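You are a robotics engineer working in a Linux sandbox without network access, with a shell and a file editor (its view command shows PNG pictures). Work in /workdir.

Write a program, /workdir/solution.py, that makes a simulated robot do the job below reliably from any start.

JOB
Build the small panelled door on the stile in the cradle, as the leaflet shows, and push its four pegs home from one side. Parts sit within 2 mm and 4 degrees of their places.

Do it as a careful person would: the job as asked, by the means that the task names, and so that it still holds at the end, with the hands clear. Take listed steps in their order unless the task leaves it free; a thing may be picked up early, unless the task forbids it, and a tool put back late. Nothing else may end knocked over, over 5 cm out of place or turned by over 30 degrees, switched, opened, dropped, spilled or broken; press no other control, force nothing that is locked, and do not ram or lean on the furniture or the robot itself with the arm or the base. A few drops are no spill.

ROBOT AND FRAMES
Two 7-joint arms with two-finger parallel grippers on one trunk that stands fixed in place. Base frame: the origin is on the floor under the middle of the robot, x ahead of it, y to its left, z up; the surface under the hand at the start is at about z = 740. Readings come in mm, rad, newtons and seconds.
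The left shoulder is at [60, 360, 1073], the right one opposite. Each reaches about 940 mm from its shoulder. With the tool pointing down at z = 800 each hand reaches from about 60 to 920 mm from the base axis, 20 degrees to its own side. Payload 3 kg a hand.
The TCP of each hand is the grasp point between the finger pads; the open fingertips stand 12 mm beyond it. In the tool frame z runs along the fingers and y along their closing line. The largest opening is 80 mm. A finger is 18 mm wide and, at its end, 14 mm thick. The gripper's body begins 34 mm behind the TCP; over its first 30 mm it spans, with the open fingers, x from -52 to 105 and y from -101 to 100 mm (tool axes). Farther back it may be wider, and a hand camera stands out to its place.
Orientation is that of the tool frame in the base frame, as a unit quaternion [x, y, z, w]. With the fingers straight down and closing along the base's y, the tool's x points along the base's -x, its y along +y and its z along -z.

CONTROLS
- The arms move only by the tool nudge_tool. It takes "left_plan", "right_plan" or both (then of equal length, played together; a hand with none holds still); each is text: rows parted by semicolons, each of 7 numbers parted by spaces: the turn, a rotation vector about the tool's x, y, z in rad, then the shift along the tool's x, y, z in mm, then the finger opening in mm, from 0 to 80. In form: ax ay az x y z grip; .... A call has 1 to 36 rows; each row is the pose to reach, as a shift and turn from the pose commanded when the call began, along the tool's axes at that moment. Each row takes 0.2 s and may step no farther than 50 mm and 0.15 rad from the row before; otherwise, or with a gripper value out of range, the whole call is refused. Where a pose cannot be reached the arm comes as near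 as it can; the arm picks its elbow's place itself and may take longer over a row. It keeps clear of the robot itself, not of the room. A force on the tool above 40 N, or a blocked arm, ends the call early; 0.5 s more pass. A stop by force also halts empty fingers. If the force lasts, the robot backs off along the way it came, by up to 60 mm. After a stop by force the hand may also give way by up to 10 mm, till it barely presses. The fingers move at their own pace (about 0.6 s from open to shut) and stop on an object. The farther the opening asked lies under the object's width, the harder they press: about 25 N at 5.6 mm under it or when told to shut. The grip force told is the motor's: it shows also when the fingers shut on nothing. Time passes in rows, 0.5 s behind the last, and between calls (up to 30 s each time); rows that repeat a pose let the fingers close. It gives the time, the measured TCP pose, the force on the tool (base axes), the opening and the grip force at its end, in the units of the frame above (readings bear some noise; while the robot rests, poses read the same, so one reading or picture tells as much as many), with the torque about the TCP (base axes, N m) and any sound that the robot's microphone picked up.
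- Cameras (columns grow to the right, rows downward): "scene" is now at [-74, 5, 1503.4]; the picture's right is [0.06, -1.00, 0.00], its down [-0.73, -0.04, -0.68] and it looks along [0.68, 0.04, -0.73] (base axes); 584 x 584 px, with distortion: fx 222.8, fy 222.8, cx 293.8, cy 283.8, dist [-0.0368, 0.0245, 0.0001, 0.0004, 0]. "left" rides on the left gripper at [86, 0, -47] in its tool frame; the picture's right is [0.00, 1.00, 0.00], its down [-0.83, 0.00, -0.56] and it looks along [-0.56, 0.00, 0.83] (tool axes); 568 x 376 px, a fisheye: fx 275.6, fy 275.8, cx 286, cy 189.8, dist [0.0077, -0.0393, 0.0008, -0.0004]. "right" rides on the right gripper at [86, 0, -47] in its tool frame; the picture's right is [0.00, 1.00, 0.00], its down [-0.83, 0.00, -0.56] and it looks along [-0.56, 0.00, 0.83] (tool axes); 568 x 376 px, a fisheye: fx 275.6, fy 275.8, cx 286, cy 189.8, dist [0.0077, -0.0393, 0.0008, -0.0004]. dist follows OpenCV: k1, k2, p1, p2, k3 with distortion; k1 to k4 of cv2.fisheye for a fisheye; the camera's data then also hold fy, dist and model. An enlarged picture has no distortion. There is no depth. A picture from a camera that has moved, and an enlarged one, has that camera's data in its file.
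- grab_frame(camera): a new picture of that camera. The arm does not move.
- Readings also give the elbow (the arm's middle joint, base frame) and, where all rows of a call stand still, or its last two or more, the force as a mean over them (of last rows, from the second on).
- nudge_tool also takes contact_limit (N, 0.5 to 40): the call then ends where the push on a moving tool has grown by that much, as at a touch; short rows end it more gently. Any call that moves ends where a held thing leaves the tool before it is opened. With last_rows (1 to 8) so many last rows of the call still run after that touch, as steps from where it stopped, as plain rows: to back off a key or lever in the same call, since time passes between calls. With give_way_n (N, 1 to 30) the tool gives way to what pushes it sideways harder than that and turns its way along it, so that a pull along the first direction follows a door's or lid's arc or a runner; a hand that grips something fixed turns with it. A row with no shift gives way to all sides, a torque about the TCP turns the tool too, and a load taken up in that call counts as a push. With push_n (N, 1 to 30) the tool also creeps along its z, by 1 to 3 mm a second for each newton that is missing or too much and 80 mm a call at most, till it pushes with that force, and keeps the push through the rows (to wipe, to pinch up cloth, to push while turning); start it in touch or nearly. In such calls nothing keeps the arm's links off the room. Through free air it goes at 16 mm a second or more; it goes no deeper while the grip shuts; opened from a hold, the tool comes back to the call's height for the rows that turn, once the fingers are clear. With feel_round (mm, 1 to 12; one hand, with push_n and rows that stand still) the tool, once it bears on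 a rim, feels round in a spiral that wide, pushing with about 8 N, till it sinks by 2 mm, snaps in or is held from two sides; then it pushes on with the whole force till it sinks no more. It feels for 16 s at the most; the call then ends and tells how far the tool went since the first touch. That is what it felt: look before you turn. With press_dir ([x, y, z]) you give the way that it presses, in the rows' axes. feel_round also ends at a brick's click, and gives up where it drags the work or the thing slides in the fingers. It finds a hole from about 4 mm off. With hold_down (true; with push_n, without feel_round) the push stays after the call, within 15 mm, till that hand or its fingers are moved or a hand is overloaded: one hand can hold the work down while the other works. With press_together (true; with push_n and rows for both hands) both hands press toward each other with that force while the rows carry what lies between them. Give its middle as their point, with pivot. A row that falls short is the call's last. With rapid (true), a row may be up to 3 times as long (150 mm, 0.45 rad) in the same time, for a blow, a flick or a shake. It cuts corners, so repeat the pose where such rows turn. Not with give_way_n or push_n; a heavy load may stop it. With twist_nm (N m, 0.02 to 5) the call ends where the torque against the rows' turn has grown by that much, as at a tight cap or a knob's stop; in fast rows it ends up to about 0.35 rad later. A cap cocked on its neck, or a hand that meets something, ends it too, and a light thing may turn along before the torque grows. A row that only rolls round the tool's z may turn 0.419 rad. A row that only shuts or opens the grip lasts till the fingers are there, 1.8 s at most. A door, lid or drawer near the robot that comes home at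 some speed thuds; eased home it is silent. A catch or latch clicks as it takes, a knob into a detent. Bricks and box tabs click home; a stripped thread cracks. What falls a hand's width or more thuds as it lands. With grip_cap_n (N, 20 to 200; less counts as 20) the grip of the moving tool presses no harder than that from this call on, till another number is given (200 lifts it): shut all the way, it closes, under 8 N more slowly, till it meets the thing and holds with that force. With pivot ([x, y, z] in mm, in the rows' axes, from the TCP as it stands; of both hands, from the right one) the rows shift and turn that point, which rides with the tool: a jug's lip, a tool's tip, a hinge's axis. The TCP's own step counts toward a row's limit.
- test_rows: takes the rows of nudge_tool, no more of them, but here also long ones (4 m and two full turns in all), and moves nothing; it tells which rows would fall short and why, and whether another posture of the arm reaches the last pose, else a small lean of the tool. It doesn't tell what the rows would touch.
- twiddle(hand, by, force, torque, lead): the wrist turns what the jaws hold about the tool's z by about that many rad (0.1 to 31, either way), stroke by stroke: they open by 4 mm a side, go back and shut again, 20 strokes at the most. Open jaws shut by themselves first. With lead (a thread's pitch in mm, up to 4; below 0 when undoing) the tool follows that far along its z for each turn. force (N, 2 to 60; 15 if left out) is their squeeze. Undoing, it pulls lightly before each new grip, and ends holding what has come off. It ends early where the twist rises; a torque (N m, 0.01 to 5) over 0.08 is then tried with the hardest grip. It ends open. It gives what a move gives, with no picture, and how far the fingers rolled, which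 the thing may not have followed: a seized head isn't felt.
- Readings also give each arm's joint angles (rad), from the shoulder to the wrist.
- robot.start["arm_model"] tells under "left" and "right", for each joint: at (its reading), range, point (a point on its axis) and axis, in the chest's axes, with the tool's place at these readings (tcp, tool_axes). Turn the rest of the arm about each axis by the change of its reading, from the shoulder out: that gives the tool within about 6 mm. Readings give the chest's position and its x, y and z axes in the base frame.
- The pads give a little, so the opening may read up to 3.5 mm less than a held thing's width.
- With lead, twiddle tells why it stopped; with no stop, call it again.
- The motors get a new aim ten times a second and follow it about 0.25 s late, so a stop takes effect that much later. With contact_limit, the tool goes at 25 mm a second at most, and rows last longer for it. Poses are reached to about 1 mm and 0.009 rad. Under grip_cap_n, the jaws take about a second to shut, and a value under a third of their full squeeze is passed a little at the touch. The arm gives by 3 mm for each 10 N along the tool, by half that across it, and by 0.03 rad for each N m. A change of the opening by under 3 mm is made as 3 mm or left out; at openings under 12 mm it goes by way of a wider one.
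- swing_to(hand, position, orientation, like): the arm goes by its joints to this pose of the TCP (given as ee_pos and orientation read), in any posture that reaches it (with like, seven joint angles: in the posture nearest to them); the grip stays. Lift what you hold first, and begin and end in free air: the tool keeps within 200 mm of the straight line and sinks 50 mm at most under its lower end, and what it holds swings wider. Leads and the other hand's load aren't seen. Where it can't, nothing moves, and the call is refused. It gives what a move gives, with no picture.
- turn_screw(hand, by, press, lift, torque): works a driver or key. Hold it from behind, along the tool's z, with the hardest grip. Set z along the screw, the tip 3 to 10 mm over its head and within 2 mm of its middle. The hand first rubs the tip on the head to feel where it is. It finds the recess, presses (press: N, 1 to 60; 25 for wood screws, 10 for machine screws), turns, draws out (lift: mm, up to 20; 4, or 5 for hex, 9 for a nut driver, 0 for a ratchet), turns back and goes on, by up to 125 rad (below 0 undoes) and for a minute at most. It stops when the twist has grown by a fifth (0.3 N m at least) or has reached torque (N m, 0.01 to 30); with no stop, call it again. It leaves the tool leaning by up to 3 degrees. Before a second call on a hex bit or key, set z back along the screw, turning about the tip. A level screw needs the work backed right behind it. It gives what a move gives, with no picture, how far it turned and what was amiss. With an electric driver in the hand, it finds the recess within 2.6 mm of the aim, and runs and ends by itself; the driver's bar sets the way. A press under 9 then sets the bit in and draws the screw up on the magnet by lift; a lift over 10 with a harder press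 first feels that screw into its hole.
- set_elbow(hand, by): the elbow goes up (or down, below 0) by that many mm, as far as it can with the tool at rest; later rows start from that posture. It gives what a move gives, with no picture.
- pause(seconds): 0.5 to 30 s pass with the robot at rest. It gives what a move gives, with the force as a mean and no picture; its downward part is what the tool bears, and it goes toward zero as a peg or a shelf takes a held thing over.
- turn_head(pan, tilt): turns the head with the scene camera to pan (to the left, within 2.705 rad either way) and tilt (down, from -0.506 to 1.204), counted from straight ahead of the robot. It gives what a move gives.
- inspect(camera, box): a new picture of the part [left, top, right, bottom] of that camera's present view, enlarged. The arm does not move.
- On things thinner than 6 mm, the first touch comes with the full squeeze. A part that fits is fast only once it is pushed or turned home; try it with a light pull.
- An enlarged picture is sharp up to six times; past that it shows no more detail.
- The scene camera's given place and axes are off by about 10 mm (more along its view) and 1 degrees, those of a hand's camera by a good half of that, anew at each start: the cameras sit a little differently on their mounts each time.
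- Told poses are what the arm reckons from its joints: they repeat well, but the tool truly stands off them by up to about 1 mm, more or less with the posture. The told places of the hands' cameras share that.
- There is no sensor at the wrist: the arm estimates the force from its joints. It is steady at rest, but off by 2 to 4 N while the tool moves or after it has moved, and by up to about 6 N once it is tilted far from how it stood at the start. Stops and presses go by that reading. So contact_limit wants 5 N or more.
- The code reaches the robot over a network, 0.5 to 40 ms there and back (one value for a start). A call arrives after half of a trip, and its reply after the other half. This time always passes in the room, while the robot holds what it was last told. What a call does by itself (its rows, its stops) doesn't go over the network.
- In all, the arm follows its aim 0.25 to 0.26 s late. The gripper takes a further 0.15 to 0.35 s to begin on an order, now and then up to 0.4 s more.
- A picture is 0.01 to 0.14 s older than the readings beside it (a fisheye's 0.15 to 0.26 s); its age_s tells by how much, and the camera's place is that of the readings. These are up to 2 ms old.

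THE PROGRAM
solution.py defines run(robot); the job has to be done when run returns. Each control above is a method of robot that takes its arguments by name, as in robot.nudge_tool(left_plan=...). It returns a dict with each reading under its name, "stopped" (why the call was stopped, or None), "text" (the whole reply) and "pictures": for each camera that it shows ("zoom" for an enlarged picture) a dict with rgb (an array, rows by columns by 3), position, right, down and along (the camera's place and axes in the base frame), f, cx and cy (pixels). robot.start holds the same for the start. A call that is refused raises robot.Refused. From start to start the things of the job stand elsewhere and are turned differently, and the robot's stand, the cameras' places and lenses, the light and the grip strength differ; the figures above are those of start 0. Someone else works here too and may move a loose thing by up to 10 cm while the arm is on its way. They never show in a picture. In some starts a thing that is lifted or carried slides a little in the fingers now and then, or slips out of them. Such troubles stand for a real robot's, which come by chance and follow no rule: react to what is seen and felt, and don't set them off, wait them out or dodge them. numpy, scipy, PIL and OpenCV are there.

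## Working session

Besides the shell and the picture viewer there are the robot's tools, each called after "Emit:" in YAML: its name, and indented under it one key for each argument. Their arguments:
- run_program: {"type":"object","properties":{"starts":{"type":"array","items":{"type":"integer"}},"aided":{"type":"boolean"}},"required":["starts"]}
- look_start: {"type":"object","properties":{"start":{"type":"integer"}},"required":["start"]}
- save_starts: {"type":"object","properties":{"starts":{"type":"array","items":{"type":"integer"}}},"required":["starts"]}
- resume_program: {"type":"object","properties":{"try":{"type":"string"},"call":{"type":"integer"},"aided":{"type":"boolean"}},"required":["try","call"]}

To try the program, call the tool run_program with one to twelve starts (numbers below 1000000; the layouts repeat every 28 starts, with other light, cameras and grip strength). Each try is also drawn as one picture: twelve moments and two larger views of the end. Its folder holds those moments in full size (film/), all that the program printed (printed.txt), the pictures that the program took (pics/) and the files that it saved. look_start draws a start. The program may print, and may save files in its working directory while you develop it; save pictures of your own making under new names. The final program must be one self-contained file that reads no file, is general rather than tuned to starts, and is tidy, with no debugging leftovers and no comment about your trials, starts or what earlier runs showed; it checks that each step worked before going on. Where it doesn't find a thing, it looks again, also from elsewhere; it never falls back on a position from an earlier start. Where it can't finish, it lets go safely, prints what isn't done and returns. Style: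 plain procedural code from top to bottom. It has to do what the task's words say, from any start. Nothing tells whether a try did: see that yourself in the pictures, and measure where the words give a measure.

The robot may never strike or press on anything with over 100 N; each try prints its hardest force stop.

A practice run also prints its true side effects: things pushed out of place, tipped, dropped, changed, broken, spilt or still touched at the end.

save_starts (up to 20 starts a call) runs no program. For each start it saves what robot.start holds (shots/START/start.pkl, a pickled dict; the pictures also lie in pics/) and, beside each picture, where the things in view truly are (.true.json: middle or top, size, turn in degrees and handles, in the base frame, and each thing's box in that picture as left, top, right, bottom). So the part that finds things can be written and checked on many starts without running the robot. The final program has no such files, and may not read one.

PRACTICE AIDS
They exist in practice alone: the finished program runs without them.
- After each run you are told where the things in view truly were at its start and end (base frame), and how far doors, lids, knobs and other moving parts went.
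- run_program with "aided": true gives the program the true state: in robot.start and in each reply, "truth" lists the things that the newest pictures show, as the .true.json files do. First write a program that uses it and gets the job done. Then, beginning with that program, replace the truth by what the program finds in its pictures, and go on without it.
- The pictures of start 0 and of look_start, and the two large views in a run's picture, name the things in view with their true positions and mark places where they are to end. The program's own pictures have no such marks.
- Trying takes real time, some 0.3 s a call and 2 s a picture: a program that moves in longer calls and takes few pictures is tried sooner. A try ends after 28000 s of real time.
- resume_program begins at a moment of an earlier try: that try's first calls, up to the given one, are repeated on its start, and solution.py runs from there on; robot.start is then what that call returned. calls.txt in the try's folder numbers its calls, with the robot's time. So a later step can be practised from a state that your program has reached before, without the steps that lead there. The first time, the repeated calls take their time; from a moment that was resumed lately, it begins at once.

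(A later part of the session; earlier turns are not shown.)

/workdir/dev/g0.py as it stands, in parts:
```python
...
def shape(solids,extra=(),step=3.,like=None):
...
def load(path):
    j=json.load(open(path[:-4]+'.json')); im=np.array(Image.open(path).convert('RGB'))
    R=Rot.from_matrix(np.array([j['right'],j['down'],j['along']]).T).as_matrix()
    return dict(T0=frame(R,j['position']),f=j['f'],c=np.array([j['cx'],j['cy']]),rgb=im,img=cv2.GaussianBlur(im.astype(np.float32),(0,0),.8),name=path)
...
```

Emit:
run_program:
  starts: [1,2,3,4,5,6,7,8,9,11,12,13]
  aided: true

```text
start 1: the program ran to its end; ended at 45 s after 50 calls; force stops 0; side effects: none; picture: runs/008_start1/film.png
truly, at the start (base frame, mm): end rail middle [801.0, 447.0, 763.0], turned 62.0 degrees; end rail middle [806.0, 330.0, 763.0], turned -33.0 degrees; middle rail middle [714.0, 361.0, 795.0], turned -66.0 degrees; raised panel middle [820.0, -260.0, 812.0], turned -90.0 degrees; raised panel middle [895.0, -260.0, 812.0], turned -90.0 degrees; grooved stile middle [672.0, 40.0, 772.0], turned -90.0 degrees; door peg middle [723.0, -205.0, 792.0], turned -90.0 degrees; door peg middle [723.0, -245.0, 792.0], turned -90.0 degrees; door peg middle [723.0, -285.0, 792.0], turned -90.0 degrees; door peg middle [723.0, -325.0, 792.0], turned -90.0 degrees; grooved stile middle [790.0, 30.0, 796.0], turned -90.0 degrees
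truly, at the end (base frame, mm): end rail middle [801.0, 447.0, 763.0], turned 62.0 degrees; end rail middle [806.0, 330.0, 763.0], turned -33.0 degrees; middle rail middle [714.0, 361.0, 795.0], turned -66.0 degrees; raised panel middle [820.0, -260.0, 812.0], turned -90.0 degrees; raised panel middle [895.0, -260.0, 812.0], turned -90.0 degrees; grooved stile middle [672.0, 40.0, 772.0], turned -90.0 degrees; door peg middle [723.0, -205.0, 792.0], turned -90.0 degrees; door peg middle [723.0, -245.0, 792.0], turned -90.0 degrees; door peg middle [723.0, -285.0, 792.0], turned -90.0 degrees; door peg middle [723.0, -325.0, 792.0], turned -90.0 degrees; grooved stile middle [790.0, 30.0, 796.0], turned -90.0 degrees
left 0 [ 0.02  0.37 -0.04  1.54  0.01  1.31 -0.02] 0.01 1.5
left 60 [ 0.15  0.33  0.06  1.68 -0.19  1.09  1.34] 0.04 1.1
left -45 [-0.04  0.22 -0.17  1.84  0.2   1.   -1.09] 0.03 2.4
left -95 [-0.09  0.67 -0.12  1.15  0.15  1.35 -1.88] 0.04 0.8
right 0 [ 0.09  0.33  0.18  1.77 -0.09  0.98  0.31] 0.01 1.1
right -55 [ 0.27  0.48  0.19  1.58 -0.38  1.07  1.58] 0.02 1.0
right 70 [ 0.01  0.42  0.07  1.66  0.14  1.01 -1.22] 0.03 2.1

start 2: the program ran to its end; ended at 44 s after 50 calls; force stops 0; side effects: none; picture: runs/008_start2/film.png
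truly, at the start (base frame, mm): end rail middle [740.0, 420.0, 760.0], turned 97.0 degrees; end rail middle [823.0, 357.0, 763.0], turned 122.0 degrees; middle rail middle [799.0, 216.0, 763.0], turned -40.0 degrees; raised panel middle [820.0, -310.0, 812.0], turned -90.0 degrees; raised panel middle [895.0, -310.0, 812.0], turned -90.0 degrees; grooved stile middle [672.0, -10.0, 772.0], turned -90.0 degrees; door peg middle [723.0, -255.0, 792.0], turned -90.0 degrees; door peg middle [723.0, -295.0, 792.0], turned -90.0 degrees; door peg middle [723.0, -335.0, 792.0], turned -90.0 degrees; door peg middle [723.0, -375.0, 792.0], turned -90.0 degrees; grooved stile middle [790.0, -20.0, 796.0], turned -90.0 degrees; door jig board middle [790.0, -20.0, 772.0], turned -90.0 degrees
truly, at the end (base frame, mm): end rail middle [740.0, 420.0, 760.0], turned 97.0 degrees; end rail middle [823.0, 357.0, 763.0], turned 122.0 degrees; middle rail middle [799.0, 216.0, 763.0], turned -40.0 degrees; raised panel middle [820.0, -310.0, 812.0], turned -90.0 degrees; raised panel middle [895.0, -310.0, 812.0], turned -90.0 degrees; grooved stile middle [672.0, -10.0, 772.0], turned -90.0 degrees; door peg middle [723.0, -255.0, 792.0], turned -90.0 degrees; door peg middle [723.0, -295.0, 792.0], turned -90.0 degrees; door peg middle [723.0, -335.0, 792.0], turned -90.0 degrees; door peg middle [723.0, -375.0, 792.0], turned -90.0 degrees; grooved stile middle [790.0, -20.0, 796.0], turned -90.0 degrees
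left 0 [0.06 0.37 0.   1.53 0.   1.31 0.06] 0.0 1.4
left 60 [ 0.19  0.37  0.1   1.62 -0.21  1.12  1.42] 0.05 1.2
left -45 [ 0.05  0.2  -0.18  1.88  0.19  0.98 -1.01] 0.07 1.9
left -95 [-0.06  0.64 -0.06  1.21  0.11  1.32 -1.79] 0.01 0.8
right 0 [ 0.17  0.29  0.    1.82 -0.01  0.96  0.18] 0.01 0.8
right -55 [ 0.27  0.41  0.11  1.69 -0.33  1.01  1.5 ] 0.04 1.0
right 70 [-0.04  0.41  0.05  1.66  0.15  1.02 -1.3 ] 0.02 2.1

start 3: the program ran to its end; ended at 45 s after 50 calls; force stops 0; side effects: none; picture: runs/008_start3/film.png
truly, at the start (base frame, mm): end rail middle [832.0, 176.0, 763.0], turned -62.0 degrees; end rail middle [648.0, 413.0, 760.0], turned -121.0 degrees; middle rail middle [846.0, 282.0, 763.0], turned 87.0 degrees; raised panel middle [820.0, -360.0, 812.0], turned -90.0 degrees; raised panel middle [895.0, -360.0, 812.0], turned -90.0 degrees; grooved stile middle [672.0, -60.0, 772.0], turned -90.0 degrees; door peg middle [723.0, -305.0, 792.0], turned -90.0 degrees; door peg middle [723.0, -345.0, 792.0], turned -90.0 degrees; door peg middle [723.0, -385.0, 792.0], turned -90.0 degrees; door peg middle [723.0, -425.0, 792.0], turned -90.0 degrees; grooved stile middle [790.0, -70.0, 796.0], turned -90.0 degrees; door jig board middle [790.0, -70.0, 772.0], turned -90.0 degrees
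truly, at the end (base frame, mm): end rail middle [832.0, 176.0, 763.0], turned -62.0 degrees; end rail middle [648.0, 413.0, 760.0], turned -121.0 degrees; middle rail middle [846.0, 282.0, 763.0], turned 87.0 degrees; raised panel middle [820.0, -360.0, 812.0], turned -90.0 degrees; raised panel middle [895.0, -360.0, 812.0], turned -90.0 degrees; grooved stile middle [672.0, -60.0, 772.0], turned -90.0 degrees; door peg middle [723.0, -305.0, 792.0], turned -90.0 degrees; door peg middle [723.0, -345.0, 792.0], turned -90.0 degrees; door peg middle [723.0, -385.0, 792.0], turned -90.0 degrees; door peg middle [723.0, -425.0, 792.0], turned -90.0 degrees; grooved stile middle [790.0, -70.0, 796.0], turned -90.0 degrees
left 0 [ 0.1   0.39  0.04  1.51 -0.01  1.32  0.14] 0.03 1.8
left 60 [ 0.22  0.42  0.16  1.54 -0.24  1.17  1.5 ] 0.04 1.0
left -45 [-0.1   0.18  0.07  1.9   0.12  0.95 -0.89] 0.04 2.0
left -95 [-0.02  0.62 -0.01  1.23  0.08  1.3  -1.71] 0.03 0.8
right 0 [ 0.1   0.27  0.    1.85 -0.01  0.95  0.1 ] 0.01 1.1
right -55 [ 0.11  0.37  0.21  1.77 -0.37  0.97  1.46] 0.02 1.0
right 70 [-0.09  0.42  0.02  1.65  0.17  1.04 -1.38] 0.03 2.5

start 4: the program ran to its end; ended at 44 s after 50 calls; force stops 0; side effects: none; picture: runs/008_start4/film.png
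truly, at the start (base frame, mm): end rail middle [829.0, 360.0, 763.0], turned 43.0 degrees; end rail middle [763.0, 166.0, 775.0], turned 151.0 degrees; middle rail middle [804.0, 303.0, 763.0], turned 27.0 degrees; raised panel middle [820.0, -310.0, 812.0], turned -90.0 degrees; raised panel middle [895.0, -310.0, 812.0], turned -90.0 degrees; grooved stile middle [672.0, -10.0, 772.0], turned -90.0 degrees; door peg middle [723.0, -255.0, 792.0], turned -90.0 degrees; door peg middle [723.0, -295.0, 792.0], turned -90.0 degrees; door peg middle [723.0, -335.0, 792.0], turned -90.0 degrees; door peg middle [723.0, -375.0, 792.0], turned -90.0 degrees; grooved stile middle [790.0, -21.0, 796.0], turned -90.0 degrees
truly, at the end (base frame, mm): end rail middle [829.0, 360.0, 763.0], turned 43.0 degrees; end rail middle [763.0, 166.0, 775.0], turned 151.0 degrees; middle rail middle [804.0, 303.0, 763.0], turned 27.0 degrees; raised panel middle [820.0, -310.0, 812.0], turned -90.0 degrees; raised panel middle [895.0, -310.0, 812.0], turned -90.0 degrees; grooved stile middle [672.0, -10.0, 772.0], turned -90.0 degrees; door peg middle [723.0, -255.0, 792.0], turned -90.0 degrees; door peg middle [723.0, -295.0, 792.0], turned -90.0 degrees; door peg middle [723.0, -335.0, 792.0], turned -90.0 degrees; door peg middle [723.0, -375.0, 792.0], turned -90.0 degrees; grooved stile middle [790.0, -21.0, 796.0], turned -90.0 degrees
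left 0 [0.06 0.37 0.   1.54 0.   1.31 0.06] 0.01 1.3
left 60 [ 0.19  0.37  0.1   1.63 -0.21  1.12  1.42] 0.05 1.0
left -45 [ 0.05  0.2  -0.18  1.88  0.19  0.98 -1.01] 0.04 1.9
left -95 [-0.06  0.63 -0.06  1.21  0.11  1.32 -1.79] 0.01 0.8
right 0 [ 0.17  0.29  0.    1.82 -0.01  0.96  0.18] 0.01 1.1
right -55 [ 0.27  0.41  0.11  1.69 -0.33  1.01  1.5 ] 0.03 1.2
right 70 [-0.04  0.41  0.04  1.66  0.15  1.02 -1.3 ] 0.01 2.2

start 5: the program ran to its end; ended at 44 s after 51 calls; force stops 0; side effects: none; picture: runs/008_start5/film.png
truly, at the start (base frame, mm): end rail middle [716.0, 333.0, 795.0], turned 89.0 degrees; end rail middle [790.0, 516.0, 762.0], turned -122.0 degrees; middle rail middle [704.0, 406.0, 792.0], turned -90.0 degrees; raised panel middle [820.0, -210.0, 812.0], turned -90.0 degrees; raised panel middle [895.0, -210.0, 812.0], turned -90.0 degrees; grooved stile middle [672.0, 90.0, 772.0], turned -90.0 degrees; door peg middle [723.0, -155.0, 792.0], turned -90.0 degrees; door peg middle [723.0, -195.0, 792.0], turned -90.0 degrees; door peg middle [723.0, -235.0, 792.0], turned -90.0 degrees; door peg middle [723.0, -275.0, 792.0], turned -90.0 degrees; grooved stile middle [790.0, 80.0, 796.0], turned -90.0 degrees
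truly, at the end (base frame, mm): end rail middle [716.0, 333.0, 795.0], turned 89.0 degrees; end rail middle [790.0, 516.0, 762.0], turned -122.0 degrees; middle rail middle [704.0, 406.0, 792.0], turned -90.0 degrees; raised panel middle [820.0, -210.0, 812.0], turned -90.0 degrees; raised panel middle [895.0, -210.0, 812.0], turned -90.0 degrees; grooved stile middle [672.0, 90.0, 772.0], turned -90.0 degrees; door peg middle [723.0, -155.0, 792.0], turned -90.0 degrees; door peg middle [723.0, -195.0, 792.0], turned -90.0 degrees; door peg middle [723.0, -235.0, 792.0], turned -90.0 degrees; door peg middle [723.0, -275.0, 792.0], turned -90.0 degrees; grooved stile middle [790.0, 80.0, 796.0], turned -90.0 degrees
left 0 [-0.02  0.38 -0.08  1.53  0.02  1.31 -0.11] 0.01 1.6
left 60 [ 0.11  0.3   0.02  1.73 -0.17  1.06  1.25] 0.02 1.0
left -45 [-0.12  0.26 -0.18  1.79  0.21  1.03 -1.18] 0.03 1.9
left -95 [-0.2   0.72 -0.05  1.07  0.1   1.38 -1.92] 0.03 0.8
right 0 [ 0.16  0.37  0.19  1.71 -0.11  1.01  0.39] 0.0 1.3
right -55 [ 0.38  0.56  0.16  1.46 -0.36  1.13  1.62] 0.02 1.0
right 70 [ 0.07  0.43  0.08  1.63  0.12  1.   -1.14] 0.01 2.4

start 6: the program ran to its end; ended at 43 s after 50 calls; force stops 0; side effects: none; picture: runs/008_start6/film.png
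truly, at the start (base frame, mm): end rail middle [805.0, 291.0, 763.0], turned -180.0 degrees; end rail middle [873.0, 110.0, 763.0], turned 92.0 degrees; middle rail middle [717.0, 155.0, 795.0], turned 96.0 degrees; raised panel middle [820.0, -410.0, 812.0], turned -90.0 degrees; raised panel middle [895.0, -410.0, 812.0], turned -90.0 degrees; grooved stile middle [672.0, -110.0, 772.0], turned -90.0 degrees; door peg middle [723.0, -355.0, 792.0], turned -90.0 degrees; door peg middle [723.0, -395.0, 792.0], turned -90.0 degrees; door peg middle [723.0, -435.0, 792.0], turned -90.0 degrees; door peg middle [723.0, -475.0, 792.0], turned -90.0 degrees; grooved stile middle [790.0, -120.0, 796.0], turned -90.0 degrees
truly, at the end (base frame, mm): end rail middle [805.0, 291.0, 763.0], turned -180.0 degrees; end rail middle [873.0, 110.0, 763.0], turned 92.0 degrees; middle rail middle [717.0, 155.0, 795.0], turned 96.0 degrees; raised panel middle [820.0, -410.0, 812.0], turned -90.0 degrees; raised panel middle [895.0, -410.0, 812.0], turned -90.0 degrees; grooved stile middle [672.0, -110.0, 772.0], turned -90.0 degrees; door peg middle [723.0, -355.0, 792.0], turned -90.0 degrees; door peg middle [723.0, -395.0, 792.0], turned -90.0 degrees; door peg middle [723.0, -435.0, 792.0], turned -90.0 degrees; door peg middle [723.0, -475.0, 792.0], turned -90.0 degrees; grooved stile middle [790.0, -120.0, 796.0], turned -90.0 degrees
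left 0 [ 0.14  0.42  0.08  1.46 -0.02  1.33  0.22] 0.01 2.4
left 60 [ 0.24  0.5   0.22  1.43 -0.28  1.22  1.58] 0.05 1.0
left -45 [ 0.02  0.18  0.03  1.91  0.12  0.94 -0.81] 0.01 1.9
left -95 [ 0.01  0.62  0.04  1.23  0.05  1.29 -1.63] 0.04 0.8
right 0 [ 0.01  0.26  0.01  1.86 -0.    0.95  0.02] 0.03 0.9
right -55 [ 0.06  0.33  0.17  1.83 -0.35  0.92  1.38] 0.03 1.0
right 70 [-0.14  0.44 -0.02  1.61  0.18  1.07 -1.46] 0.02 2.3

start 7: the program ran to its end; ended at 44 s after 51 calls; force stops 0; side effects: none; picture: runs/008_start7/film.png
truly, at the start (base frame, mm): end rail middle [760.0, 440.0, 793.0], turned 124.0 degrees; end rail middle [852.0, 361.0, 763.0], turned 6.0 degrees; middle rail middle [794.0, 429.0, 763.0], turned 13.0 degrees; raised panel middle [820.0, -210.0, 812.0], turned -90.0 degrees; raised panel middle [895.0, -210.0, 812.0], turned -90.0 degrees; grooved stile middle [672.0, 90.0, 772.0], turned -90.0 degrees; door peg middle [723.0, -155.0, 792.0], turned -90.0 degrees; door peg middle [723.0, -195.0, 792.0], turned -90.0 degrees; door peg middle [723.0, -235.0, 792.0], turned -90.0 degrees; door peg middle [723.0, -275.0, 792.0], turned -90.0 degrees; grooved stile middle [790.0, 80.0, 796.0], turned -90.0 degrees
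truly, at the end (base frame, mm): end rail middle [760.0, 440.0, 793.0], turned 124.0 degrees; end rail middle [852.0, 361.0, 763.0], turned 6.0 degrees; middle rail middle [794.0, 429.0, 763.0], turned 13.0 degrees; raised panel middle [820.0, -210.0, 812.0], turned -90.0 degrees; raised panel middle [895.0, -210.0, 812.0], turned -90.0 degrees; grooved stile middle [672.0, 90.0, 772.0], turned -90.0 degrees; door peg middle [723.0, -155.0, 792.0], turned -90.0 degrees; door peg middle [723.0, -195.0, 792.0], turned -90.0 degrees; door peg middle [723.0, -235.0, 792.0], turned -90.0 degrees; door peg middle [723.0, -275.0, 792.0], turned -90.0 degrees; grooved stile middle [790.0, 80.0, 796.0], turned -90.0 degrees
left 0 [-0.02  0.37 -0.08  1.53  0.02  1.31 -0.11] 0.01 1.4
left 60 [ 0.1   0.3   0.02  1.73 -0.17  1.06  1.25] 0.0 1.0
left -45 [-0.12  0.26 -0.17  1.79  0.21  1.03 -1.18] 0.02 1.9
left -95 [-0.21  0.72 -0.05  1.07  0.1   1.38 -1.92] 0.02 0.8
right 0 [ 0.16  0.37  0.19  1.7  -0.11  1.01  0.39] 0.01 1.4
right -55 [ 0.38  0.56  0.15  1.46 -0.36  1.13  1.62] 0.03 1.0
right 70 [ 0.07  0.43  0.08  1.63  0.12  1.01 -1.14] 0.03 2.7

start 8: the program ran to its end; ended at 45 s after 52 calls; force stops 0; side effects: none; picture: runs/008_start8/film.png
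truly, at the start (base frame, mm): end rail middle [837.0, 444.0, 763.0], turned -112.0 degrees; end rail middle [776.0, 320.0, 783.0], turned -10.0 degrees; middle rail middle [828.0, 316.0, 763.0], turned -65.0 degrees; raised panel middle [820.0, -210.0, 812.0], turned -90.0 degrees; raised panel middle [895.0, -210.0, 812.0], turned -90.0 degrees; grooved stile middle [672.0, 90.0, 772.0], turned -90.0 degrees; door peg middle [723.0, -155.0, 792.0], turned -90.0 degrees; door peg middle [723.0, -195.0, 792.0], turned -90.0 degrees; door peg middle [723.0, -235.0, 792.0], turned -90.0 degrees; door peg middle [723.0, -275.0, 792.0], turned -90.0 degrees; grooved stile middle [790.0, 80.0, 796.0], turned -90.0 degrees
truly, at the end (base frame, mm): end rail middle [837.0, 444.0, 763.0], turned -112.0 degrees; end rail middle [776.0, 320.0, 783.0], turned -10.0 degrees; middle rail middle [828.0, 316.0, 763.0], turned -65.0 degrees; raised panel middle [820.0, -210.0, 812.0], turned -90.0 degrees; raised panel middle [895.0, -210.0, 812.0], turned -90.0 degrees; grooved stile middle [672.0, 90.0, 772.0], turned -90.0 degrees; door peg middle [723.0, -155.0, 792.0], turned -90.0 degrees; door peg middle [723.0, -195.0, 792.0], turned -90.0 degrees; door peg middle [723.0, -235.0, 792.0], turned -90.0 degrees; door peg middle [723.0, -275.0, 792.0], turned -90.0 degrees; grooved stile middle [790.0, 80.0, 796.0], turned -90.0 degrees
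left 0 [-0.02  0.38 -0.08  1.53  0.02  1.31 -0.11] 0.01 1.2
left 60 [ 0.1   0.3   0.02  1.73 -0.17  1.06  1.25] 0.05 1.0
left -45 [-0.12  0.26 -0.18  1.79  0.21  1.03 -1.18] 0.02 2.1
left -95 [-0.2   0.72 -0.05  1.07  0.1   1.38 -1.92] 0.02 0.8
right 0 [ 0.16  0.37  0.19  1.7  -0.11  1.01  0.39] 0.01 1.7
right -55 [ 0.38  0.56  0.16  1.46 -0.36  1.13  1.62] 0.05 1.2
right 70 [ 0.07  0.43  0.08  1.63  0.12  1.01 -1.14] 0.03 2.2

start 9: the program ran to its end; ended at 42 s after 50 calls; force stops 0; side effects: none; picture: runs/008_start9/film.png
truly, at the start (base frame, mm): end rail middle [844.0, 324.0, 763.0], turned -166.0 degrees; end rail middle [753.0, 423.0, 759.0], turned 102.0 degrees; middle rail middle [793.0, 262.0, 763.0], turned -17.0 degrees; raised panel middle [820.0, -310.0, 812.0], turned -90.0 degrees; raised panel middle [895.0, -310.0, 812.0], turned -90.0 degrees; grooved stile middle [672.0, -10.0, 772.0], turned -90.0 degrees; door peg middle [723.0, -255.0, 792.0], turned -90.0 degrees; door peg middle [723.0, -295.0, 792.0], turned -90.0 degrees; door peg middle [723.0, -335.0, 792.0], turned -90.0 degrees; door peg middle [723.0, -375.0, 792.0], turned -90.0 degrees; grooved stile middle [790.0, -20.0, 796.0], turned -90.0 degrees; door jig board middle [790.0, -20.0, 772.0], turned -90.0 degrees
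truly, at the end (base frame, mm): end rail middle [844.0, 324.0, 763.0], turned -166.0 degrees; end rail middle [753.0, 423.0, 759.0], turned 102.0 degrees; middle rail middle [793.0, 262.0, 763.0], turned -17.0 degrees; raised panel middle [820.0, -310.0, 812.0], turned -90.0 degrees; raised panel middle [895.0, -310.0, 812.0], turned -90.0 degrees; grooved stile middle [672.0, -10.0, 772.0], turned -90.0 degrees; door peg middle [723.0, -255.0, 792.0], turned -90.0 degrees; door peg middle [723.0, -295.0, 792.0], turned -90.0 degrees; door peg middle [723.0, -335.0, 792.0], turned -90.0 degrees; door peg middle [723.0, -375.0, 792.0], turned -90.0 degrees; grooved stile middle [790.0, -20.0, 796.0], turned -90.0 degrees
left 0 [0.06 0.37 0.   1.54 0.   1.31 0.06] 0.03 1.2
left 60 [ 0.19  0.37  0.1   1.63 -0.21  1.12  1.42] 0.05 1.0
left -45 [ 0.05  0.2  -0.18  1.88  0.19  0.98 -1.01] 0.04 1.8
left -95 [-0.06  0.63 -0.06  1.21  0.11  1.32 -1.79] 0.01 0.8
right 0 [ 0.17  0.29  0.    1.82 -0.01  0.96  0.18] 0.01 0.9
right -55 [ 0.27  0.41  0.11  1.69 -0.33  1.01  1.5 ] 0.02 1.0
right 70 [-0.04  0.41  0.04  1.66  0.15  1.02 -1.3 ] 0.02 2.6

start 11: the program ran to its end; ended at 46 s after 50 calls; force stops 0; side effects: none; picture: runs/008_start11/film.png
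truly, at the start (base frame, mm): end rail middle [858.0, 248.0, 763.0], turned 25.0 degrees; end rail middle [729.0, 219.0, 795.0], turned -58.0 degrees; middle rail middle [769.0, 393.0, 763.0], turned 1.0 degrees; raised panel middle [820.0, -310.0, 812.0], turned -90.0 degrees; raised panel middle [895.0, -310.0, 812.0], turned -90.0 degrees; grooved stile middle [672.0, -10.0, 772.0], turned -90.0 degrees; door peg middle [723.0, -255.0, 792.0], turned -90.0 degrees; door peg middle [723.0, -295.0, 792.0], turned -90.0 degrees; door peg middle [723.0, -335.0, 792.0], turned -90.0 degrees; door peg middle [723.0, -375.0, 792.0], turned -90.0 degrees; grooved stile middle [790.0, -20.0, 796.0], turned -90.0 degrees
truly, at the end (base frame, mm): end rail middle [858.0, 248.0, 763.0], turned 25.0 degrees; end rail middle [729.0, 219.0, 795.0], turned -58.0 degrees; middle rail middle [769.0, 393.0, 763.0], turned 1.0 degrees; raised panel middle [820.0, -310.0, 812.0], turned -90.0 degrees; raised panel middle [895.0, -310.0, 812.0], turned -90.0 degrees; grooved stile middle [672.0, -10.0, 772.0], turned -90.0 degrees; door peg middle [723.0, -255.0, 792.0], turned -90.0 degrees; door peg middle [723.0, -295.0, 792.0], turned -90.0 degrees; door peg middle [723.0, -335.0, 792.0], turned -90.0 degrees; door peg middle [723.0, -375.0, 792.0], turned -90.0 degrees; grooved stile middle [790.0, -20.0, 796.0], turned -90.0 degrees
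left 0 [ 0.06  0.37 -0.    1.53  0.    1.31  0.06] 0.01 1.5
left 60 [ 0.19  0.37  0.1   1.62 -0.21  1.12  1.42] 0.01 1.0
left -45 [ 0.05  0.2  -0.18  1.88  0.19  0.98 -1.01] 0.02 2.4
left -95 [-0.06  0.64 -0.06  1.21  0.11  1.32 -1.79] 0.02 0.8
right 0 [ 0.17  0.29  0.    1.82 -0.01  0.96  0.18] 0.05 1.1
right -55 [ 0.27  0.41  0.11  1.69 -0.33  1.01  1.5 ] 0.01 1.1
right 70 [-0.04  0.41  0.04  1.66  0.15  1.02 -1.3 ] 0.01 2.6

start 12: the program ran to its end; ended at 47 s after 51 calls; force stops 0; side effects: none; picture: runs/008_start12/film.png
truly, at the start (base frame, mm): end rail middle [863.0, 385.0, 763.0], turned -77.0 degrees; end rail middle [808.0, 213.0, 763.0], turned 35.0 degrees; middle rail middle [838.0, 322.0, 763.0], turned 105.0 degrees; raised panel middle [820.0, -310.0, 812.0], turned -90.0 degrees; raised panel middle [895.0, -310.0, 812.0], turned -90.0 degrees; grooved stile middle [672.0, -10.0, 772.0], turned -90.0 degrees; door peg middle [723.0, -255.0, 792.0], turned -90.0 degrees; door peg middle [723.0, -295.0, 792.0], turned -90.0 degrees; door peg middle [723.0, -335.0, 792.0], turned -90.0 degrees; door peg middle [723.0, -375.0, 792.0], turned -90.0 degrees; grooved stile middle [790.0, -20.0, 796.0], turned -90.0 degrees; plywood panel middle [530.0, -900.0, 812.0], turned -88.0 degrees
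truly, at the end (base frame, mm): end rail middle [863.0, 385.0, 763.0], turned -77.0 degrees; end rail middle [808.0, 213.0, 763.0], turned 35.0 degrees; middle rail middle [838.0, 322.0, 763.0], turned 105.0 degrees; raised panel middle [820.0, -310.0, 812.0], turned -90.0 degrees; raised panel middle [895.0, -310.0, 812.0], turned -90.0 degrees; grooved stile middle [672.0, -10.0, 772.0], turned -90.0 degrees; door peg middle [723.0, -255.0, 792.0], turned -90.0 degrees; door peg middle [723.0, -295.0, 792.0], turned -90.0 degrees; door peg middle [723.0, -335.0, 792.0], turned -90.0 degrees; door peg middle [723.0, -375.0, 792.0], turned -90.0 degrees; grooved stile middle [790.0, -20.0, 796.0], turned -90.0 degrees
left 0 [0.06 0.37 0.   1.54 0.   1.31 0.06] 0.01 1.6
left 60 [ 0.19  0.37  0.1   1.62 -0.21  1.12  1.42] 0.02 1.1
left -45 [ 0.05  0.2  -0.18  1.88  0.19  0.97 -1.01] 0.04 2.4
left -95 [-0.06  0.63 -0.06  1.21  0.11  1.32 -1.79] 0.01 0.8
right 0 [ 0.18  0.29 -0.    1.82 -0.01  0.96  0.18] 0.01 1.1
right -55 [ 0.27  0.41  0.11  1.69 -0.33  1.01  1.5 ] 0.02 1.0
right 70 [-0.04  0.41  0.04  1.66  0.15  1.02 -1.3 ] 0.05 2.0

start 13: the program ran to its end; ended at 45 s after 51 calls; force stops 0; side effects: none; picture: runs/008_start13/film.png
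truly, at the start (base frame, mm): end rail middle [813.0, 453.0, 763.0], turned -45.0 degrees; end rail middle [776.0, 293.0, 782.0], turned -11.0 degrees; middle rail middle [856.0, 370.0, 763.0], turned 138.0 degrees; raised panel middle [820.0, -210.0, 812.0], turned -90.0 degrees; raised panel middle [895.0, -210.0, 812.0], turned -90.0 degrees; grooved stile middle [672.0, 90.0, 772.0], turned -90.0 degrees; door peg middle [723.0, -155.0, 792.0], turned -90.0 degrees; door peg middle [723.0, -195.0, 792.0], turned -90.0 degrees; door peg middle [723.0, -235.0, 792.0], turned -90.0 degrees; door peg middle [723.0, -275.0, 792.0], turned -90.0 degrees; grooved stile middle [790.0, 80.0, 796.0], turned -90.0 degrees; door jig board middle [790.0, 80.0, 772.0], turned -90.0 degrees
truly, at the end (base frame, mm): end rail middle [813.0, 453.0, 763.0], turned -45.0 degrees; end rail middle [776.0, 293.0, 782.0], turned -11.0 degrees; middle rail middle [856.0, 370.0, 763.0], turned 138.0 degrees; raised panel middle [820.0, -210.0, 812.0], turned -90.0 degrees; raised panel middle [895.0, -210.0, 812.0], turned -90.0 degrees; grooved stile middle [672.0, 90.0, 772.0], turned -90.0 degrees; door peg middle [723.0, -155.0, 792.0], turned -90.0 degrees; door peg middle [723.0, -195.0, 792.0], turned -90.0 degrees; door peg middle [723.0, -235.0, 792.0], turned -90.0 degrees; door peg middle [723.0, -275.0, 792.0], turned -90.0 degrees; grooved stile middle [790.0, 80.0, 796.0], turned -90.0 degrees
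left 0 [-0.02  0.37 -0.08  1.53  0.02  1.31 -0.11] 0.01 1.5
left 60 [ 0.11  0.3   0.02  1.73 -0.17  1.06  1.25] 0.01 1.0
left -45 [-0.12  0.26 -0.18  1.79  0.21  1.03 -1.18] 0.07 1.9
left -95 [-0.2   0.72 -0.05  1.07  0.1   1.38 -1.92] 0.01 0.8
right 0 [ 0.16  0.37  0.19  1.71 -0.11  1.01  0.39] 0.04 1.4
right -55 [ 0.38  0.56  0.16  1.46 -0.36  1.13  1.62] 0.04 1.0
right 70 [ 0.07  0.43  0.08  1.63  0.12  1.01 -1.14] 0.02 2.7
```

```bash
cd /workdir; du -sh runs; mkdir -p data; for s in 0 10; do cp runs/007_start$s/log.pkl data/$s.pkl; done; for s in 1 2 3 4 5 6 7 8 9 11 12 13; do cp runs/008_start$s/log.pkl data/$s.pkl; done; ls -la data; df -h /workdir
cat > dev/sheet.py <<'E'
import numpy as np, cv2
from PIL import Image
def sheet(ims, out, cols=3, scale=1.0):
    w=int(max(i.shape[1] for i in ims)*scale); h=int(max(i.shape[0] for i in ims)*scale)
    rows=(len(ims)+cols-1)//cols
    M=Image.new('RGB',(w*cols,h*rows))
    for k,i in enumerate(ims):
        i=np.clip(i,0,255).astype(np.uint8)
        M.paste(Image.fromarray(i).convert('RGB').resize((int(i.shape[1]*scale),int(i.shape[0]*scale)),Image.LANCZOS),((k%cols)*w,(k//cols)*h))
    M.save(out)
E
python3 -c "
import sys,pickle; sys.path.insert(0,'dev')
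from sheet import *
t,J,log=pickle.load(open('data/10.pkl','rb'))
sheet([l['pics'][0]['rgb'] for l in log],'/tmp/a.png',3,0.9)
print([(l['hand'],[round(p['f']) for p in l['pics']]) for l in log]); print(log[0]['pics'][0].keys())
ims=[]
for s in range(14):
    t,J,log=pickle.load(open('data/%d.pkl'%s,'rb')); ims.append(log[2]['pics'][0]['rgb'])
sheet(ims,'/tmp/b.png',4,0.8)
"
```

```text
589M	runs
total 331136
drwxr-xr-x 2 agent agent     4096 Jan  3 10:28 .
drwxr-xr-x 9 agent agent     4096 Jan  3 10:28 ..
-rw-r--r-- 1 agent agent 24217733 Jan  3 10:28 0.pkl
-rw-r--r-- 1 agent agent 24217733 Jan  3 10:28 1.pkl
-rw-r--r-- 1 agent agent 24217733 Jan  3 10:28 10.pkl
-rw-r--r-- 1 agent agent 24217733 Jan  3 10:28 11.pkl
-rw-r--r-- 1 agent agent 24217860 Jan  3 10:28 12.pkl
-rw-r--r-- 1 agent agent 24217861 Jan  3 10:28 13.pkl
-rw-r--r-- 1 agent agent 24217861 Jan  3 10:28 2.pkl
-rw-r--r-- 1 agent agent 24217861 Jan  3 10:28 3.pkl
-rw-r--r-- 1 agent agent 24217733 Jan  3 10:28 4.pkl
-rw-r--r-- 1 agent agent 24217733 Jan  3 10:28 5.pkl
-rw-r--r-- 1 agent agent 24217733 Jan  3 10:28 6.pkl
-rw-r--r-- 1 agent agent 24217733 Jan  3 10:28 7.pkl
-rw-r--r-- 1 agent agent 24217733 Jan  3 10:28 8.pkl
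-rw-r--r-- 1 agent agent 24217861 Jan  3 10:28 9.pkl
Filesystem      Size  Used Avail Use% Mounted on
/dev/vda        252G  2.3G   79G   3% /
[('left', [154]), ('right', [154]), ('left', [379, 970, 970, 1086, 1086]), ('left', [379, 970, 970, 1086, 1086]), ('left', [379, 970, 970, 1086, 1086]), ('left', [379, 970, 970, 1086, 1086]), ('right', [379]), ('right', [379]), ('right', [379])]
dict_keys(['position', 'right', 'down', 'along', 'f', 'cx', 'cy', 'age_s', 'rgb'])
```

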